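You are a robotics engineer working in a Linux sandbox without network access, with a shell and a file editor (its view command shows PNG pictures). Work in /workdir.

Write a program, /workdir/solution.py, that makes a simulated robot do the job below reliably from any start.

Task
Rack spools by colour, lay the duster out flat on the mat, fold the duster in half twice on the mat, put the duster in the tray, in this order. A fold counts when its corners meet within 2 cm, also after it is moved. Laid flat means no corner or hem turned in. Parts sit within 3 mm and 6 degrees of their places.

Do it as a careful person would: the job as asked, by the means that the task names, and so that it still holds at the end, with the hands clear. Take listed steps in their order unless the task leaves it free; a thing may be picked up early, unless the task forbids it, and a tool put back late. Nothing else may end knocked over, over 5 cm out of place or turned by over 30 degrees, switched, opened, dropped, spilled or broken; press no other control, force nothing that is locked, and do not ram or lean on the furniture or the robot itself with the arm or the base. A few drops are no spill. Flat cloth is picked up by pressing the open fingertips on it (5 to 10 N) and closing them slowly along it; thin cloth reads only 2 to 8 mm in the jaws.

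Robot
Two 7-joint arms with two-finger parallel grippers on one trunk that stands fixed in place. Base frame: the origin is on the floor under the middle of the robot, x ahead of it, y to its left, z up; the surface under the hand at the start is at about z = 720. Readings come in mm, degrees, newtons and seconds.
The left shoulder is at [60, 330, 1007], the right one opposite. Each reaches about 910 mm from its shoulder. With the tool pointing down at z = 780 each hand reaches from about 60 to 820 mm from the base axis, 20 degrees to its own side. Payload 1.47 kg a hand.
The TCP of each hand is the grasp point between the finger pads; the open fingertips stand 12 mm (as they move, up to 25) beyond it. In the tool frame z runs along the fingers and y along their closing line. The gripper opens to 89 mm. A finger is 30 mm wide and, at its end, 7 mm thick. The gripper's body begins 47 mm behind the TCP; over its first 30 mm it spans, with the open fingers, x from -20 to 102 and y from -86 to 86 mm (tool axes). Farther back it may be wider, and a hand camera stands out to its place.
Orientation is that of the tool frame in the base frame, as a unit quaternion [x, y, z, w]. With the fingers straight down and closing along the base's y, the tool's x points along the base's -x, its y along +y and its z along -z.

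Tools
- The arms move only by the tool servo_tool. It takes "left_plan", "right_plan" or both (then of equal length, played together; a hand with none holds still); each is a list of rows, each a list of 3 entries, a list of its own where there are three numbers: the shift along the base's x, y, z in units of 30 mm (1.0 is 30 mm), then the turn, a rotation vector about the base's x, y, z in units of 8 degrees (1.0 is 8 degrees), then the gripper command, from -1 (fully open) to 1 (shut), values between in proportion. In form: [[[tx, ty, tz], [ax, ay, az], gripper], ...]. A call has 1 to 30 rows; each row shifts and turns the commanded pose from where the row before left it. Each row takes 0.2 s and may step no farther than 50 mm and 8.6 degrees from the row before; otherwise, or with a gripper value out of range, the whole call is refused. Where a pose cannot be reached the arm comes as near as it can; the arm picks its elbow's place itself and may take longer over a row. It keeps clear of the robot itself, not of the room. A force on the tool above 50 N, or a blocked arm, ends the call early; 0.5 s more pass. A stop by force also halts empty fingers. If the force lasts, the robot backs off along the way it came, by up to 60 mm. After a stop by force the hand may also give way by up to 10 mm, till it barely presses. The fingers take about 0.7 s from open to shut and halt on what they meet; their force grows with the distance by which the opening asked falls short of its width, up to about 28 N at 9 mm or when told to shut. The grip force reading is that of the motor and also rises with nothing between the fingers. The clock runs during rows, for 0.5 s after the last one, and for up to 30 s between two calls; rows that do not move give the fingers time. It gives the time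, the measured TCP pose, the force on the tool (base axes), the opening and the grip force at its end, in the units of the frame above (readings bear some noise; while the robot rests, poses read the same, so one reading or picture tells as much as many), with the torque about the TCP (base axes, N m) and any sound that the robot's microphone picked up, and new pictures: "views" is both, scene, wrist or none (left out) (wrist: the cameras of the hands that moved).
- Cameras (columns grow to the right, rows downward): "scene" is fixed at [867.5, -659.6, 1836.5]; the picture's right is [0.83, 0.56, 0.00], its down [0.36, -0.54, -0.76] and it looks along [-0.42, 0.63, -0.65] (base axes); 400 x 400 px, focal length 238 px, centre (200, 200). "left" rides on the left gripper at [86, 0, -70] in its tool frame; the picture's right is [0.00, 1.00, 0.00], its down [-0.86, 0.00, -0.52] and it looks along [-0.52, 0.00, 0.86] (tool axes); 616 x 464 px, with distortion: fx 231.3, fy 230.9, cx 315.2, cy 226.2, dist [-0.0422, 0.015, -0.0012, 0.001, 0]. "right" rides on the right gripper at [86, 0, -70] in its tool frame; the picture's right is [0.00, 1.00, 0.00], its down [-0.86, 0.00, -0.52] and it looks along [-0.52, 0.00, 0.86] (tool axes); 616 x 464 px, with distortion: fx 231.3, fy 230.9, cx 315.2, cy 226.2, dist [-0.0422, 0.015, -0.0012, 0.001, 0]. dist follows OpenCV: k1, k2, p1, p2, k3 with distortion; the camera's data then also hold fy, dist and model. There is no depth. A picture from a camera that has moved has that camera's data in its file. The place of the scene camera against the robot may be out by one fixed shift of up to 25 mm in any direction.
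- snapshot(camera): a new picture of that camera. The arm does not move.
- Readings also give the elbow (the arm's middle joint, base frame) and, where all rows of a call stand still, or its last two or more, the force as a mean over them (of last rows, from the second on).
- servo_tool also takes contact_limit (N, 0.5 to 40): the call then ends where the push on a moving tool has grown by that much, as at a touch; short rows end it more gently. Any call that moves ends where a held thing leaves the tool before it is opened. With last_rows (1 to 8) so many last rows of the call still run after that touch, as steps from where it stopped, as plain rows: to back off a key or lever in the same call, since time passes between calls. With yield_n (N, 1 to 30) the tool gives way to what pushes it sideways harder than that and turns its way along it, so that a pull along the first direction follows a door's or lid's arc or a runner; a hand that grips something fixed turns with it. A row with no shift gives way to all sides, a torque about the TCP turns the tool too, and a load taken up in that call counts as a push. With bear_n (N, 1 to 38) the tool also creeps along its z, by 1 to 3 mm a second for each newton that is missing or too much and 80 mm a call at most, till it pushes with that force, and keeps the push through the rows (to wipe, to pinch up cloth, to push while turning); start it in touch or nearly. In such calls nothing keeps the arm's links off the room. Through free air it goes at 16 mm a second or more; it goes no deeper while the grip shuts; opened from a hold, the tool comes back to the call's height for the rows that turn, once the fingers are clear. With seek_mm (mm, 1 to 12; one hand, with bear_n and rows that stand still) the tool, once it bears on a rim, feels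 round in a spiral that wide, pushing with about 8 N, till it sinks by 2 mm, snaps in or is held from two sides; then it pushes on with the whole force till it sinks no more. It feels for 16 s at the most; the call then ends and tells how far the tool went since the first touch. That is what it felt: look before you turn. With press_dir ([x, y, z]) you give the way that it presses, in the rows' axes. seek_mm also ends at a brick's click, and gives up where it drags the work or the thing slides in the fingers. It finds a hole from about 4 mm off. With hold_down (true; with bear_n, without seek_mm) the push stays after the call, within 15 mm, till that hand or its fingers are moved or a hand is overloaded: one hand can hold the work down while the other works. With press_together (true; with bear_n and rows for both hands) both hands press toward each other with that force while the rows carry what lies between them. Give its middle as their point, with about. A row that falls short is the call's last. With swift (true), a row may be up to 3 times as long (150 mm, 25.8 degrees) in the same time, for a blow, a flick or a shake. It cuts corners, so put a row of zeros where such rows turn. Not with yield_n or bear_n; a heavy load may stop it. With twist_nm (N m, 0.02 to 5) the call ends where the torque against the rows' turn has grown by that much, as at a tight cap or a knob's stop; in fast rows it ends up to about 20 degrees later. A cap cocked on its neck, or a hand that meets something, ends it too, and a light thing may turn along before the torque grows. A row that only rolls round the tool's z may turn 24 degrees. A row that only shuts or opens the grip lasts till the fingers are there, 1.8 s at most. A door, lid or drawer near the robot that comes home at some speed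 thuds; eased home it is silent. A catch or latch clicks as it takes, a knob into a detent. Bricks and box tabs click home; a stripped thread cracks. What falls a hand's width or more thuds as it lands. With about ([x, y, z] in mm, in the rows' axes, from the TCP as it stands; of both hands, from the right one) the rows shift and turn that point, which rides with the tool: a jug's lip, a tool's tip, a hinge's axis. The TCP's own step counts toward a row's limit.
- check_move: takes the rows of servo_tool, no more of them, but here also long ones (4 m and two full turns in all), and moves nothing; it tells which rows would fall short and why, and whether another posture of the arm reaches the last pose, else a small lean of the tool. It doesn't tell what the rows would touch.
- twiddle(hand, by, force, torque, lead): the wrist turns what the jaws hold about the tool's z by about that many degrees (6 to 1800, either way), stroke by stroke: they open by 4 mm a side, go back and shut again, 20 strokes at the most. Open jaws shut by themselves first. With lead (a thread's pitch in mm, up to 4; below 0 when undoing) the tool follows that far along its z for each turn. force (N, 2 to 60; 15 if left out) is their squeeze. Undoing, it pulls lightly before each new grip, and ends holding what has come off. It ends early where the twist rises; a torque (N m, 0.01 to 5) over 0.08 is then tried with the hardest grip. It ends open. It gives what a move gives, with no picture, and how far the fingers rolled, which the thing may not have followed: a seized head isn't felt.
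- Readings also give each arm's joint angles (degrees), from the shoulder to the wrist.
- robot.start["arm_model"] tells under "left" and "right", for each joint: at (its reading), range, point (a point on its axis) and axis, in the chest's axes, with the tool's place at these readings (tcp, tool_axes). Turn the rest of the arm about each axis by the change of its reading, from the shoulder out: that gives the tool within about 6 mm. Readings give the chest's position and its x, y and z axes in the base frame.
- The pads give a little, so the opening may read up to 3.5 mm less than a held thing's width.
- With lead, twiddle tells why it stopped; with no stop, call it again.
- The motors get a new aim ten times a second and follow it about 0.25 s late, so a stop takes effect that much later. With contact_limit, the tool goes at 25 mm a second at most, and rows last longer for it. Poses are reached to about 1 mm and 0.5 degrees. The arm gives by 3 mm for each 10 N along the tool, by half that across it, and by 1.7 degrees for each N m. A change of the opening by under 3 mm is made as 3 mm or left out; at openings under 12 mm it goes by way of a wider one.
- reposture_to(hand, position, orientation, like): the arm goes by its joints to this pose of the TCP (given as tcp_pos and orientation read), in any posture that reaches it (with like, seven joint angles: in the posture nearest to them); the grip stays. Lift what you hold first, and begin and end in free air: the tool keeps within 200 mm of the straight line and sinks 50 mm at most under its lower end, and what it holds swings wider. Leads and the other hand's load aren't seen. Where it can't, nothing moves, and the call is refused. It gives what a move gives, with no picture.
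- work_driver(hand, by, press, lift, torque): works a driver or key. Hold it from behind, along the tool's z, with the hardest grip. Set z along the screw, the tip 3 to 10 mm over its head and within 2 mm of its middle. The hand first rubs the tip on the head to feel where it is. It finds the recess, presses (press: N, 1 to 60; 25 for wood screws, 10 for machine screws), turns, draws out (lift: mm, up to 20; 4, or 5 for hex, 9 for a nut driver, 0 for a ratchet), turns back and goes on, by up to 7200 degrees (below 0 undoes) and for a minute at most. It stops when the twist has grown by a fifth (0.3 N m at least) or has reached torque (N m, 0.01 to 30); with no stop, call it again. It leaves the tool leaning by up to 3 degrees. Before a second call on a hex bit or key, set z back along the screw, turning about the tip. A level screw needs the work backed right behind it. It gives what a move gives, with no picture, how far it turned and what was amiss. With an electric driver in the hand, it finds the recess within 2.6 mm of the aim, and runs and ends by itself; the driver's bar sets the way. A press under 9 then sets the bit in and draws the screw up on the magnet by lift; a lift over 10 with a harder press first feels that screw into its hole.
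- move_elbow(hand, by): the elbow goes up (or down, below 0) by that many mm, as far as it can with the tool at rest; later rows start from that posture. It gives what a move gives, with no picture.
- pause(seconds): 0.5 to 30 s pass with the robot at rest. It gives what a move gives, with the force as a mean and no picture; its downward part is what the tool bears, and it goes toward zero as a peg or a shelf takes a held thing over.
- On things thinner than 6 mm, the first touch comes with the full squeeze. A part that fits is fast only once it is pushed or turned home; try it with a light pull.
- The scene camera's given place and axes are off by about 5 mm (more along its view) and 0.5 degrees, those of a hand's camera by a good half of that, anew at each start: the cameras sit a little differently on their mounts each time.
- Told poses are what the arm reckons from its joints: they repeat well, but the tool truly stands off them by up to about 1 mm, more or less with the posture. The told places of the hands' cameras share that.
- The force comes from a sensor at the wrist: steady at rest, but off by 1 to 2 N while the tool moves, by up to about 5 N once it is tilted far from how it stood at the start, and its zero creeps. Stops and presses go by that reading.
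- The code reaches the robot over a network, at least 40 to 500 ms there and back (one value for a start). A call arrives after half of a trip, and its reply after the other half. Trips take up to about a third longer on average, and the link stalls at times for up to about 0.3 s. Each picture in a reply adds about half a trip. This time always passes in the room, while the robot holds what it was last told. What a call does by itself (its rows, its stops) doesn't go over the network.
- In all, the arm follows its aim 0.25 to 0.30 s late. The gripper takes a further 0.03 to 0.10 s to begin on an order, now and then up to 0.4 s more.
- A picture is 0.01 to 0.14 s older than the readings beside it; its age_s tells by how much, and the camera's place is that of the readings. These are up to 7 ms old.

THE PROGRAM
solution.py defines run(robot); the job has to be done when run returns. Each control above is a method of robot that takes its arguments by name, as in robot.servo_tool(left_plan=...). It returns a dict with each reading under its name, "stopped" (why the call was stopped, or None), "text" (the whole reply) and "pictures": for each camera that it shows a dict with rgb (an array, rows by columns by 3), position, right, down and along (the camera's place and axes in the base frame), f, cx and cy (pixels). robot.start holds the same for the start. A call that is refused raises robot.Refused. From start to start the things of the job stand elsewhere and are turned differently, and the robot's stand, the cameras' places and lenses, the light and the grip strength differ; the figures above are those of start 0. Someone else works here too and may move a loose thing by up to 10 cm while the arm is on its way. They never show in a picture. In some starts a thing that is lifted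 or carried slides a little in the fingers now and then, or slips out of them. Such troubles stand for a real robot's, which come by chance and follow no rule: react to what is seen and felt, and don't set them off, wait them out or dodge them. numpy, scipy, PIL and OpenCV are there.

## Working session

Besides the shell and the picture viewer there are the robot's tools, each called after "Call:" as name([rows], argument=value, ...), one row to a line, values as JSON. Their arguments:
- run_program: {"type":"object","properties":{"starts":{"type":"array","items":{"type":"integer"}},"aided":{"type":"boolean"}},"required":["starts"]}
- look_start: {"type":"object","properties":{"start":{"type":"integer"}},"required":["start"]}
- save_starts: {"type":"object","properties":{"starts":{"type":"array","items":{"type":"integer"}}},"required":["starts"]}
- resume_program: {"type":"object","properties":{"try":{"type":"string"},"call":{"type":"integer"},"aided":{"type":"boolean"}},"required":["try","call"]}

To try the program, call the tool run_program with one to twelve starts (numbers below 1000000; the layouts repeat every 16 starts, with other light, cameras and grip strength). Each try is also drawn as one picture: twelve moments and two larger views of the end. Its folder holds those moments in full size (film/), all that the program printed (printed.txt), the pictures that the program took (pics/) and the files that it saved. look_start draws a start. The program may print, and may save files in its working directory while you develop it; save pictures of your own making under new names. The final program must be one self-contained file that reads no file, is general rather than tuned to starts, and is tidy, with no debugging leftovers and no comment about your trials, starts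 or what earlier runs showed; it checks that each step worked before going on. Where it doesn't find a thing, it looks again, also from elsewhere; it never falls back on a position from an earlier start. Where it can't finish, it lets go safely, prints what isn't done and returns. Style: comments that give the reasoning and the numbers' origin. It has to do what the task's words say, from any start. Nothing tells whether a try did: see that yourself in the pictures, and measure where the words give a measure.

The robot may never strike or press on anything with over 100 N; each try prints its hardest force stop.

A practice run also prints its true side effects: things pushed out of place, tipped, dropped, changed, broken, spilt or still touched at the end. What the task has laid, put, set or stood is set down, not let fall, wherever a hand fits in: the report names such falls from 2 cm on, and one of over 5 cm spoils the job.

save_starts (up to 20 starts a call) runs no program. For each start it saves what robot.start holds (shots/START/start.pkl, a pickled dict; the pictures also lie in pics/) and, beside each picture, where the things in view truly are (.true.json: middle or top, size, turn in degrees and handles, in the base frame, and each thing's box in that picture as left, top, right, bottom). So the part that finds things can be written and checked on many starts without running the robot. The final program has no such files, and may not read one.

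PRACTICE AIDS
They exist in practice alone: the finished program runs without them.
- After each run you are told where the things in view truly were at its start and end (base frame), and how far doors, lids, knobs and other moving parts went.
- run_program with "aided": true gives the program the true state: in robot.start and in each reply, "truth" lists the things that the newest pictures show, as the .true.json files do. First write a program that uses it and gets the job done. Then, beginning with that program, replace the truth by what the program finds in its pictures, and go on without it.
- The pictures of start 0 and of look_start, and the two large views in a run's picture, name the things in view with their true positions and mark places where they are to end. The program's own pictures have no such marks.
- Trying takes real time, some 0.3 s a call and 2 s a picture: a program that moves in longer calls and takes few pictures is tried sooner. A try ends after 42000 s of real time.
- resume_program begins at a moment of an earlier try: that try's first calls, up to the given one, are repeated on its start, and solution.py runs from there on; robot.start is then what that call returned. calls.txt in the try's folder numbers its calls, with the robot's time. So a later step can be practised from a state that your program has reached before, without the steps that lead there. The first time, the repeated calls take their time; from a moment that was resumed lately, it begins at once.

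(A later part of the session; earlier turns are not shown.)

```bash
cd /workdir; head -c 29000 src/c_cloth.py
```

```text
# The duster's hems, long and short, as the cameras see them when it lies flat.
HEMS = np.array([291.0, 273.0])


class Duster:
    def __init__(self, arms, mat):
        self.arms, self.mat = arms, V(*mat[:2])
        self.tray = None

    def held(self, h):
        return self.arms.asked[h] == 0 and self.arms.gap(h) > 1.5

    def rise(self, *hands):
        arms = self.arms
        low = [h for h in hands if arms.pos(h)[2] < 825]
        if low:
            arms.move({h: dict(z=835, lean=lean_for(h, V(*arms.pos(h)[:2], 835), base=arms.yaw_lean(h)[1], limit=638)) for h in low})

    def survey(self, tag=""):
        self.rise(L, R)
        views = look_from(self.arms, {h: (*(self.mat + V(-45, 130 * SIDE[h])), 1070, 25 * SIDE[h]) for h in HANDS})
        o = Outline(views, self.mat)
        say_cloth("LOOK " + tag, o)  # dev
        return o

    def pinch_aim(self, h, xy, z, yaw, w):
        """Both fingertips must bear, so the hand leans only square to their closing line."""
        return tips_at(xy, z, yaw, lean_for(h, V(*xy, 750), along=direction(yaw), limit=634), w)

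    def can_pinch(self, h, xy, yaw, w):
        """Within reach, with the camera off the table and no finger on the tray's rim."""
        aim = self.pinch_aim(h, xy, MAT_Z, yaw, w)
        fingers = from_tray(self.tray, [xy + direction(yaw) * a + direction(yaw + 90) * b for a in (-15, 15) for b in (-w / 2 - 8, 0, w / 2 + 8)])
        return (yaw_room(h, yaw, xy) > 5 and -40 < aim["lean"] @ direction(yaw) < 19 and (fingers.max() < 102 or fingers.min() > 118)
                and all(stretch_of(h, aim["p"] + V(0, 0, up), aim["lean"]) < 644 for up in (0, 60)))

    def nip(self, spots, w):
        """spots: hand -> (xy, yaw). Presses the open fingertips on the cloth and shuts them slowly. Gives the hands that caught none."""
        arms = self.arms
        def aims(height):
            return {h: self.pinch_aim(h, xy, MAT_Z + height, yaw, w) for h, (xy, yaw) in spots.items()}
        still = {h: {} for h in spots}
        if any(arms.pos(h)[2] > 800 for h in spots):
            arms.travel(aims(85))
        else:
            arms.move({h: dict(d=V(0, 0, 15)) for h in spots}, {h: dict(w=w) for h in spots}, may_stop=True)
        arms.move(aims(26), aims(2) | {"step": 8})
        arms.move(still | {"rows": 3}, bear_n=7)
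        arms.move(still, {h: dict(w=18) for h in spots} | {"rows": 3}, {h: dict(w=0) for h in spots}, bear_n=7, may_stop=True)
        say(f"pinch w{w}", spots)  # dev
        return [h for h in spots if not self.held(h)]

    def pinch(self, h, xy, yaw, w, onward):
        """After a miss, tries again a little farther in and wider."""
        for k in range(3):
            if not self.nip({h: (xy + onward * k, yaw)}, min(w + 5 * k, 84)):
                return
        raise Trouble("the fingers found no cloth")

    def carry(self, *legs, **options):
        hands = [h for h in HANDS if any(h in leg for leg in legs) and self.held(h)]
        self.arms.move(*legs, **options)
        if any(self.arms.gap(h) < 0.8 for h in hands):
            raise Trouble("the duster slipped")

    def hold_at(self, h, xy, height, yaw):
        """The aim for shut fingertips at this height over the mat, leaning only as far as the reach needs."""
        lean = lean_for(h, V(*xy, MAT_Z + height + 26))
        return dict(tips_at(xy, MAT_Z + height, yaw, lean, 0))

    def let_go(self, *hands):
        self.arms.move({h: dict(w=40) for h in hands}, {h: {} for h in hands}, {h: dict(d=V(0, 0, 40)) for h in hands} | {"step": 15}, may_stop=True)
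        self.rise(*hands)

    @staticmethod
    def arc(length):
        """(run, height) points that lay a hanging length down so that its end trails and nothing piles up."""
        return [(length * (np.sin(a) + 0.06 * a), 5 + length * np.cos(a) * (1 - 0.25 * np.sin(2 * a))) for a in np.radians(np.arange(0, 91, 15))]

    def tauten(self, most, back):
        """Draws the hands apart until the cloth pulls, then gives some slack again."""
        arms = self.arms
        u = unit((arms.tips(L) - arms.tips(R)) * [1, 1, 0])
        self.carry({h: dict(d=u * SIDE[h] * most / 2) for h in HANDS} | {"step": 2.5}, contact_limit=2.5, may_stop=True)
        say("taut", HANDS)  # dev
        self.carry({h: dict(d=-u * SIDE[h] * back / 2) for h in HANDS})
        return norm((arms.tips(L) - arms.tips(R))[:2])

    def glance(self, h, tag=""):
        """The outline as one hand sees it while the other keeps hold."""
        self.rise(h)
        p = V(*(self.mat + V(-70, 70 * SIDE[h])), 1030)
        self.arms.travel({h: dict(p=p, yaw=0, lean=lean_for(h, p), w=OPEN)}, {h: {}, "rows": 2}, views="wrist")
        o = Outline([self.arms.view(h)], self.mat)
        say_cloth(tag, o)  # dev
        return o

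    def drag(self, strokes, force=3.0):
        """strokes: hand -> (from, to, yaw). Shut fingertips press lightly and take the top layer along; they slip once it is taut."""
        def aim(h, end, height):
            a, b, yaw = strokes[h]
            far = max((a, b), key=lambda q: norm(q - SHOULDER[h][:2]))
            return tips_at((a, b)[end], MAT_Z + height, yaw, lean_for(h, V(*far, 750), limit=632), 0)
        self.arms.travel({h: aim(h, 0, 90) for h in strokes})
        self.arms.move({h: aim(h, 0, 25) for h in strokes}, {h: aim(h, 0, 2) for h in strokes} | {"step": 8})
        self.arms.move({h: {} for h in strokes} | {"rows": 3}, {h: dict(d=V(*(s[1] - s[0]), 0)) for h, s in strokes.items()} | {"step": 5}, bear_n=force, contact_limit=12, may_stop=True)
        say("drag", strokes)  # dev
        self.arms.move({h: dict(d=V(0, 0, 90)) for h in strokes})

    def park(self, h):
        self.rise(h)
        p = V(self.mat[0] - 120, SIDE[h] * max(SIDE[h] * self.mat[1] + 400, 250), 1000)
        self.arms.travel({h: dict(p=p, yaw=90 * SIDE[h], lean=(0, 0), w=OPEN)})

    def search(self):
        """Finds the duster anywhere on the bench, and gives its outline from straight above."""
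        self.park(R)
        self.rise(L)
        for place in ((-60, 180), (-60, -50), (-60, 400), (80, 120)):
            try:
                o = Outline([look_down(self.arms, self.mat + place, 1100)], self.mat, TABLE_Z + 2)
                o = Outline([look_down(self.arms, o.centre, 930 if o.area < 30000 else 1040)], self.mat, TABLE_Z + 2)
                say_cloth("found", o)  # dev
                return o
            except Trouble:
                pass
        raise Trouble("the duster is not in sight")

    def corner_yaw(self, tip, inward):
        """The left hand's best yaw for a pinch that closes across this corner; None if it can't get there."""
        spot = tip + inward * 21
        yaws = [y for y in (wind(L, heading(inward * s), spot) for s in (1, -1)) if self.can_pinch(L, spot, y, 50)]
        return max(yaws, key=lambda y: yaw_room(L, y, spot) + (y > 180) * 40, default=None)

    def trail(self, tip, inward):
        """Hangs the duster from the left hand by one tip and trails it over the mat; gives the far tip, which then is a corner."""
        arms, mat = self.arms, self.mat
        spot, yaw = tip + inward * 21, self.corner_yaw(tip, inward)
        if yaw is None:
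            raise Trouble("the hand can't get at a corner")
        self.pinch(L, spot, yaw, 40, inward * 6)
        start = mat + V(-70, -100)
        lay_yaw = 270 if yaw > 150 else 90
        self.carry({L: self.hold_at(L, spot, 50, yaw), "step": 20}, {L: self.hold_at(L, spot * 0.6 + mat * 0.4, 300, yaw)},
                   {L: self.hold_at(L, start + V(0, 40), 420, lay_yaw)})
        self.carry(*[{L: self.hold_at(L, start + V(0, run), height, lay_yaw)} for run, height in self.arc(350)], step=30)
        o = self.glance(R, "trail")
        held = arms.tips(L)[:2]
        tip = max(o.polygon, key=lambda c: norm(c - held) - 0.3 * max(o.wedge(c, 25)[1], 100))
        say(f"tip {tip.round()} angle {o.wedge(tip)[1]:.0f} length {norm(tip - held):.0f}")  # dev
        return tip, o.wedge(tip)[0], lay_yaw

    def take_apex(self):
        """Two corners lie on each other at the doubled duster's apex: slides the upper one out and pinches it alone. Gives the yaw."""
        o = self.glance(R, "triangle")
        apex = first = o.rim[np.argmax(o.rim[:, 0])]
        way = o.wedge(apex, 70)[0]
        for k in range(4):
            self.drag({R: (apex + way * 95, apex + way * (25 if k == 0 else 45), 0)})
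            o = self.glance(R, "drawn")
            apex = o.rim[np.argmax(o.rim @ -way)]
            say(f"advance {(first - apex) @ way:.0f}")  # dev
            if (first - apex) @ way > 14 or k > 1:
                inward = o.wedge(apex)[0]
                spot = apex + inward * 41
                yaw = wind(R, heading(-perp(inward)), spot)
                self.pinch(R, spot, yaw, 48, inward * 4)
                # One doubled layer reads under 3 mm in the jaws.
                if self.arms.gap(R) < 3.3 or k == 3:
                    return yaw
                self.unpinch([R])

    def open_up(self, o, least):
        arms, mat = self.arms, self.mat
        tip, inward = o.best_corner(lambda c: 500 * (self.corner_yaw(c, o.wedge(c, 26)[0]) is None))
        say(f"corner {tip.round()} out {heading(-inward):.0f}")  # dev
        for k in range(3):
            tip, inward, left_yaw = self.trail(tip, inward)
            if norm(tip - arms.tips(L)[:2]) > 295 - 25 * k:
                break
            self.let_go(L)
            self.park(R)
        else:
            raise Trouble("the duster stays bunched")
        spot = tip + inward * 22
        self.pinch(R, spot, wind(R, heading(-inward), spot), 56, inward * 8)
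        span = norm((arms.tips(L) - arms.tips(R))[:2]) - 15
        yaw = {L: left_yaw, R: -90}
        def both(x, height):
            return {h: self.hold_at(h, mat + V(x, 35 + SIDE[h] * span / 2), height, yaw[h]) for h in HANDS}
        self.carry({h: dict(d=V(0, -SIDE[h] * 7, 40)) for h in HANDS} | {"step": 20}, both(0, 240), step=30)
        span = self.tauten(max(400 - span, 20), 25)
        say(f"span {span + 25:.0f}")  # dev
        self.carry(*[both(80 - run, height) for run, height in self.arc(195)], step=30)
        if span + 25 < least:
            raise Trouble("the hands do not hold two corners")
        self.let_go(R)

        yaw[R] = self.take_apex()
        edge = (arms.tips(L) - arms.tips(R))[:2]
        middle = (arms.tips(L) + arms.tips(R))[:2] / 2
        span, turn = norm(edge) - 10, 90 - heading(edge)
        def both(xy, height, part, up):
            across = direction(90 - turn * (1 - part))
            at = {h: xy + across * SIDE[h] * span / 2 for h in HANDS}
            base = {L: -perp(across) * 60 * up, R: across * 45 * up}
            yaws = {L: yaw[L] + turn * part, R: yaw[R] + turn * part + 45 * up}
            z = {L: MAT_Z + height, R: MAT_Z + height - 25 * up}
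            return {h: tips_at(at[h], z[h], yaws[h], lean_for(h, V(*at[h], z[h] + 26), base=base[h]), 0) for h in HANDS}
        start = mat + V(-135, 45)
        start[0] = max(start[0], 440)
        self.carry(both(middle, 60, 0, 0.1) | {"step": 20}, both((middle + start) / 2, 200, 0.5, 0.6), both(start + V(40, 0), 310, 1, 1), step=30)
        span = self.tauten(max(280 - span, 20), 10)
        arms.call("snapshot", camera="scene"); say_cloth("hanging")  # dev
        self.carry(*[both(start + V(run, 0), height + 10, 1, height / 270) for run, height in self.arc(255)], step=30)
        self.carry({L: dict(z=arms.pos(L)[2] - 12), R: dict(d=V(-9, 9, -12)), "step": 6})
        self.unpinch(HANDS, 50)

    def unpinch(self, hands, w=56, shift=0):
        """Opens the fingers while they press on the mat, so that they draw the pinched ridge flat again."""
        arms = self.arms
        arms.move({h: {} for h in hands} | {"rows": 3}, bear_n=5)
        say("bear", hands)  # dev
        arms.move({h: dict(w=36, d=shift * 0.6 + V(0, 0, -2.2)) for h in hands} | {"rows": 4}, {h: dict(w=w, d=shift * 0.4 + V(0, 0, -2.3)) for h in hands} | {"rows": 3}, may_stop=True)
        say("unpinch", hands)  # dev
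        arms.move({h: dict(d=V(0, 0, 90)) for h in hands}, may_stop=True)

    def smooth(self):
        """Strokes the corners out to their places until the duster lies flat in the mat's middle. Gives its corners, or None."""
        done = []
        for k in range(7):
            o = self.survey(f"smooth {k}")
            q, gaps, dents = o.frame()
            sides = np.linalg.norm(q - np.roll(q, -1, 0), axis=1)
            hems = HEMS if sides[0] + sides[2] > sides[1] + sides[3] else HEMS[::-1]
            goal = self.mat + V(0, 20) + SQUARE * (hems / 2 + 2)
            off = goal.mean(0) - q.mean(0)
            placed = max(abs(q - self.mat).max(0)) < 176 and norm(off) < 25 and off[1] < 18
            fault = max(gaps.max() - 2, dents.max(), (np.tile(hems, 2) - sides).max() / 2)
            say(f"sides {sides.round()} gaps {gaps.round()} dents {dents.round()} off {off.round()} fault {fault:.1f}")  # dev
            if placed and fault < 4 + 0.5 * k:
                return q
            if o.area < 0.72 * HEMS.prod() or k == 6:
                break
            tips = o.corners()
            if k > 0 and dents.max() > 8 and done[-1] != "roll":
                self.roll(o, tips, np.argmax(dents))
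                done.append("roll")
                continue
            if norm(off) > 25 and not done:
                pair = (0, 3) if off[0] < 0 else (1, 2)
            else:
                pairs = [p for p in ((0, 2), (1, 3), (0, 3), (1, 2)) if [p] != done[-1:]]
                pair = max(pairs, key=lambda p: norm(goal[p[0]] - goal[p[1]]) - norm(tips[p[0]] - tips[p[1]]) + 0.3 * sum(norm(goal[i] - tips[i]) for i in p))
            say(f"pair {pair}")  # dev
            done.append(pair)
            self.drag_both([(tips[i] + o.wedge(tips[i])[0] * 22, goal[i] - SQUARE[i] * 15.5) for i in pair])
        raise Trouble("the duster does not come flat")

    def drag_both(self, strokes):
        right, left = sorted(strokes, key=lambda s: s[0][1])
        if min(left[end][1] - right[end][1] for end in (0, 1)) < 180:
            raise Trouble("the hands have no room side by side")
        self.drag({h: (a, b, azimuth(h, a) + SIDE[h] * 25) for h, (a, b) in ((L, left), (R, right))})

    def roll(self, o, tips, side):
        """Frees a hem that is turned under: pressing over the flap holds it to the mat while the upper layer is drawn off it."""
        a, b = tips[side], tips[(side + 1) % 4]
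        u = unit(b - a)
        along, inward = (o.rim - a) @ u, (o.rim - a) @ perp(u)
        deepest = o.rim[np.argmax(inward * (along > 20) * (along < norm(b - a) - 20) * (inward < 60))]
        say(f"roll side {side} at {deepest.round()}")  # dev
        if side % 2:
            spots = [a + u * 30 + perp(u) * 20, b - u * 30 + perp(u) * 20]
            near = np.argmin([norm(s - deepest) for s in spots])
            spots[near] += u * np.clip((deepest - spots[near]) @ u, -30, 30)
        else:
            spots = [deepest + perp(u) * 14, deepest + perp(u) * (o.area / norm(b - a) - 35)]
        self.drag_both([(s, s + perp(u) * 40) for s in spots])

    def sweep_off(self, h, way):
        """Lets go of a crease and slides off it, so that the fingers take no cloth up with them."""
        self.arms.move({h: dict(w=30)}, {h: {}}, {h: dict(d=V(*(way * 35), 0))}, {h: dict(d=V(0, 0, 80))}, step=15, may_stop=True)

    def take_middles(self, q):
        """Pinches the middles of the side hems. A miss may have dragged the hem, so that hand looks again. Gives the hands' yaws."""
        missed, yaw = HANDS, {}
        for k in range(3):
            spots = {}
            for h in missed:
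                near, far = (q if k == 0 else self.glance(h, "missed").corners())[[3, 2] if h == L else [0, 1]]
                across = perp(unit(q[1] - q[0] + q[2] - q[3]))
                xy = (near + far) / 2 - across * SIDE[h] * 14
                yaw[h] = wind(h, heading(across), xy)
                spots[h] = xy, yaw[h]
            missed = self.nip(spots, 56 + 3 * k)
            if not missed:
                return yaw
        raise Trouble("the fingers do not catch a hem")

    def fold_once(self, q):
        arms = self.arms
        yaw = self.take_middles(q)
        half = norm(q[1] - q[0] + q[2] - q[3]) / 4 + 2.5
        span = norm((arms.tips(L) - arms.tips(R))[:2])
        self.carry({h: dict(d=V(0, 0, half - 28)) for h in HANDS}, step=20)

        def both(run, height):
            return {h: self.hold_at(h, self.mat + V(run - 170, 33 + SIDE[h] * span / 2), height, wind(h, 90, self.mat)) for h in HANDS}
        angles = np.radians(np.arange(15, 91, 15))
        self.carry(both(0, half - 13), *[both((half - 23) * np.sin(a) + 25 * a, 8 + (half - 23) * np.cos(a)) for a in angles], step=20)
        self.sweep_off(R, V(1, 0))
        o = self.glance(R, "fold 1")
        q = o.corners()
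        depth = np.ptp(o.rim[abs(o.rim[:, 1] - q[0][1] - 45) < 25] @ perp(unit(q[3] - q[0])))
        say(f"width {norm(q[3] - q[0]):.0f} depth {depth:.0f} right {norm(q[1] - q[0]):.0f}")  # dev
        if abs(norm(q[3] - q[0]) + 2 * depth - HEMS.sum()) > 30:
            raise Trouble("the first fold is askew")
        return q[0], q[3]

    def fold_again(self, right, left):
        arms = self.arms
        v = unit(left - right)
        u = -perp(v)
        grip, yaw = arms.tips(L)[:2], arms.yaw_lean(L)[0]
        radius = (grip - (left + right) / 2) @ v + 1
        turn = []
        for deg in range(15, 181, 15):
            c, s = direction(deg)
            xy = grip + v * radius * (c - 1) + u * (5 * deg / 180 - radius * s * np.cos(np.radians(25)))
            turn.append({L: self.hold_at(L, xy, 8 + radius * s * np.sin(np.radians(25)), yaw + deg)})
        self.park(R)
        self.carry(*turn, step=20, turn=6)
        self.sweep_off(L, u)

    def packet(self, xy):
        """Looks at the twice folded duster about this spot. Gives its outline, if that still is a quarter of the whole."""
        self.rise(L)
        o = Outline([look_down(self.arms, xy, 950)], self.mat, MAT_Z + 4)
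        if norm(o.centre - xy) > 45:
            o = Outline([look_down(self.arms, o.centre, 950)], self.mat, MAT_Z + 4)
        size = sorted(cv2.minAreaRect(o.rim.astype(np.float32))[1])
        say_cloth(f"packet {np.round(size)} fill {o.area / np.prod(size):.2f}", o)  # dev
        if max(size - HEMS[::-1] / 2) > 20 or not 0.86 < o.area / (HEMS.prod() / 4) < 1.14:
            raise Trouble("the duster is not folded in four")
        return o

    def stow(self):
        arms = self.arms
        xy = self.mat + V(-80, -35)
        for _ in range(4):
            self.tray = find_tray(arms, self.mat)
            o = self.packet(xy)
            if from_tray(self.tray, o.rim).max() < 106:
                return
            q = o.corners()
            way = unit(q[2] - q[0])
            spot = q[2] - way * 22
            yaw = wind(L, heading(-way), spot)
            if not self.can_pinch(L, spot, yaw, 84):
                break
            self.pinch(L, spot, yaw, 84, -way * 2)
            path = unit(self.tray[:2] - o.centre)
            goal = self.tray[:2] + unit(path + 0.2 * way) * (norm(q[2] - q[0]) / 2 - 20)
            run = norm(goal - spot)
            try:
                self.carry(*[{L: self.hold_at(L, goal + (spot - goal) * min(left / run, 1), height, yaw)} for left, height in ((run - 20, 45), (70, 45), (20, 22), (0, 5))], step=15)
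                xy = self.tray[:2]
            except Trouble:
                xy = arms.tips(L)[:2] - path * 80
            self.let_go(L)
        raise Trouble("the duster does not go into the tray")

    def put_aside(self):
        """After trouble: lowers what the hands still hold onto the mat, and lets go."""
        arms = self.arms
        high = [h for h in HANDS if self.held(h) and arms.tips(h)[2] > MAT_Z + 25]
        try:
            if high:
                arms.move({h: self.hold_at(h, self.mat + V(-50, 20 + 120 * SIDE[h]), 15, arms.yaw_lean(h)[0]) for h in high}, step=20, may_stop=True)
        except Trouble:
            pass
        for h in HANDS:
            try:
                if arms.pos(h)[2] < 825 or arms.asked[h] == 0:
                    self.let_go(h)
            except Trouble:
                pass

    def fold_and_stow(self):
        """True once the duster is seen folded in the tray. After any trouble it starts anew from how the duster then lies."""
        for attempt in range(10):
            try:
                if self.tray is None:
                    self.tray = find_tray(self.arms, self.mat)
                o = self.search()
                if o.area < 0.74 * HEMS.prod() or attempt % 2:
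                    self.open_up(o, 365 - 10 * max(attempt - 2, 0))
                self.fold_again(*self.fold_once(self.smooth()))
                self.stow()
                return True
            except Trouble as trouble:
                say("TROUBLE " + str(trouble), HANDS)  # dev
                self.put_aside()
        return False
```

```bash
cd /workdir; cat src/z_dev.py src/r1.py src/r2.py; cat dev/lg.sh dev/top.py dev/wide.py; ls runs | tail -5; ls runs/065_start0 | head
```

```text
# ---- development hooks
import json, time
_T0 = time.time()
_state = dict(n=0, truth=None, arms=None)


def log(*a):
    with open("log.txt", "a") as f:
        print(*a, file=f)


def _save(name, p, truth):
    open("p" + name + ".png", "wb").write(cv2.imencode(".png", np.asarray(p["rgb"])[:, :, ::-1])[1].tobytes())
    d = {k: (v.tolist() if hasattr(v, "tolist") else v) for k, v in p.items() if k != "rgb"}
    d["truth"] = truth
    d["mount"] = _state["arms"].mount.get(name.split("_")[1], np.zeros(6)).tolist()
    d["tag"] = _state.get("tag", "")
    json.dump(d, open("p" + name + ".json", "w"))


_call = Arms.call


def _traced(self, name, **kw):
    r = _call(self, name, **kw)
    _state["n"] += 1
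    _state["arms"] = self
    if r.get("pictures"):
        _state["truth"] = r.get("truth")
        for c, p in r["pictures"].items():
            _save(f"{_state['n'] + 1:03d}_{c}", p, r.get("truth"))
    if name not in ("snapshot", "check_move"):
        extra = [l for l in r["text"].split("\n") if not l.startswith(("left_", "right_", "chest", "t:", "left joints", "right joints"))]
        if extra and extra[0] != "taken":
            log("   !", _state["n"] + 1, " ".join(extra)[:200])
    return r


Arms.call = _traced


def truth(name, src=None):
    return [x for x in (src or _state["truth"] or []) if x["name"] == name]


def say(tag, hands=()):
    a = _state["arms"]
    s = f"[{_state['n'] + 1} t={a.last['t']:.0f}] {tag}"
    for h in hands:
        y, l = a.yaw_lean(h)
        s += f" | {h[0]} {np.round(a.pos(h)).astype(int).tolist()} y{y:.0f} l{l[0]:.0f},{l[1]:.0f} F{a.last[h + '_ft_force']} g{a.gap(h)}"
    log(s)


def say_cloth(tag, o=None):
    d = truth("duster")
    s = f"{tag}" + (f" area {o.area / 1000:.1f}" if o is not None else "")
    if d:
        d = d[0]
        s += f" open {d['lies_open']} top {d['top_z']:.0f} " + str([[int(v) for v in c] for c in d["own_corners"]]).replace(" ", "")
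    say(s)


def say_spool(tag):
    a = _state["arms"]
    s = tag
    for t in (_state["truth"] or []):
        if t["name"] == "spool" and "centre" in t and norm(V(*t["centre"]) - a.pos(R)) < 45:
            s += f" true {(V(*t['centre']) - a.pos(R)).round(1)} tilt {t.get('tilt')}"
    say(s + f" g{a.gap(R)}")


def run(robot):
    arms = Arms(robot)
    _state["arms"] = arms
    mat = find_mat(arms)
    cloth = Duster(arms, mat)
    cloth.park(L)
    say(f"SPOOLS {Spools(arms, mat).rack_all()}")
    say(f"DUSTER {cloth.fold_and_stow()}")
    c = V(*truth("duster")[0]["own_corners"][0])[:2]
    for yaw in (60, 150):
        look_from(arms, {L: (*(c + V(20, 20) + 10 * direction(yaw)), 860, yaw)})
    cloth.park(L)


def start_up(robot):
    arms = Arms(robot)
    _state["arms"] = arms
    arms.call("snapshot", camera="scene")
    mat = V(*truth("mat")[0]["top"])
    arms.mount = dict(zip(HANDS, np.reshape(MOUNTS[(int(mat[0]), int(mat[1]))], (2, 6))))
    return arms, Duster(arms, mat)


def run(robot):
    arms, cloth = start_up(robot)
    try:
        cloth.fold_twice(cloth.survey().frame()[0])
        tray, turn = find_tray(arms, cloth.mat)
        o = Outline([look_down(arms, cloth.mat + V(-70, -60), 950)], cloth.mat, 727)
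        say_cloth("packet", o)
        stow(cloth, o.frame()[0], tray)
    except Trouble as e:
        say("TROUBLE " + str(e), HANDS)


MOUNTS = {(600, 25): [2.21, -0.72, 3.1, 0.34, -0.24, -0.08, 0.74, -1.07, 4.53, 0.08, -0.12, 0.14], (550, -25): [2.72, -0.13, 0.19, 0.36, 0.16, -0.18, -2.63, 1.22, 0.79, -0.07, -0.22, 0.01], (500, -25): [-0.01, -0.55, -1.06, 0.08, 0.19, 0.03, -0.33, 3.38, 3.2, -0.38, 0.16, 0.22], (600, -125): [0.3, 2.2, -4.73, -0.08, -0.25, 0.1, -0.18, 4.4, 4.84, 0.42, 0.14, 0.21]}
#!/bin/bash
r=$1; shift
for s in "$@"; do echo == $s; grep -v "^calib\|changed by as much\|tidy\|\] drag\|\] bear\|\] unpinch\|\] taut\|hanging\|\] drawn\|\] trail\|\] triangle\|survey loose\|\] disc\|\] take\|\] down\|\] pair\|\] found\|\] tray" runs/${r}_start$s/log.txt | sed -E 's/ t=[0-9]+//; s/\| ([lr]) \[[^]]*\] y[^ ]* l[^ ]* F\[[^]]*\]/\1/g; s/\. +/ /g; s/\.\]/]/g; s/ +/ /g; s/(LOOK smooth.* top [0-9]+) .*/\1/' | cut -c1-170; done
exec(open('/workdir/dev/off.py').read())
# top.py cols scale files : top views around the mat
cols,sc=int(sys.argv[1]),float(sys.argv[2])
T=[]
for f in files(sys.argv[3:]):
    v=load(f); d=tr(v,'duster'); m=mat_of(os.path.dirname(f))
    pl=Plan(m+V(0,25),(230,245),724,sc); im=pl.draw(v)[0]
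    s=os.path.dirname(f).split('start')[-1]+' '+os.path.basename(f)[1:4]
    if d:
        d=d[0]
        for i,c in enumerate(d['own_corners']): mark(im,pl,v.on_plane(v.pixels(c),724)[0],txt=f'{i}')
        s+=f" {d['lies_open']} t{d['top_z']-723:.0f}"
    cv2.putText(im,s,(3,im.shape[0]-6),0,.45,(255,255,255),1)
    T.append(im)
show(T,cols)
exec(open('/workdir/dev/off.py').read())
# wide.py cols scale files : wide top views
cols,sc=int(sys.argv[1]),float(sys.argv[2])
T=[]
for f in files(sys.argv[3:]):
    v=load(f); d=tr(v,'duster'); m=mat_of(os.path.dirname(f))
    c=V(*d[0]['centre'][:2]) if d else m
    pl=Plan(c,(150,215),724,sc); im=pl.draw(v)[0]
    s=os.path.dirname(f).split('start')[-1]+' '+os.path.basename(f)[1:4]
    if d:
        d=d[0]
        for i,c in enumerate(d['own_corners']): mark(im,pl,v.on_plane(v.pixels(c),724)[0],txt=f'{i}')
        s+=f" {d['lies_open']} t{d['top_z']-723:.0f}"
    cv2.putText(im,s,(3,im.shape[0]-6),0,.45,(255,255,255),1)
    T.append(im)
show(T,cols)
065_start10
065_start13
065_start2
065_start3
065_start6
calls.txt
film
film.png
log.txt
p002_left.json
p002_left.png
p002_right.json
p002_right.png
p003_left.json
p003_left.png
```

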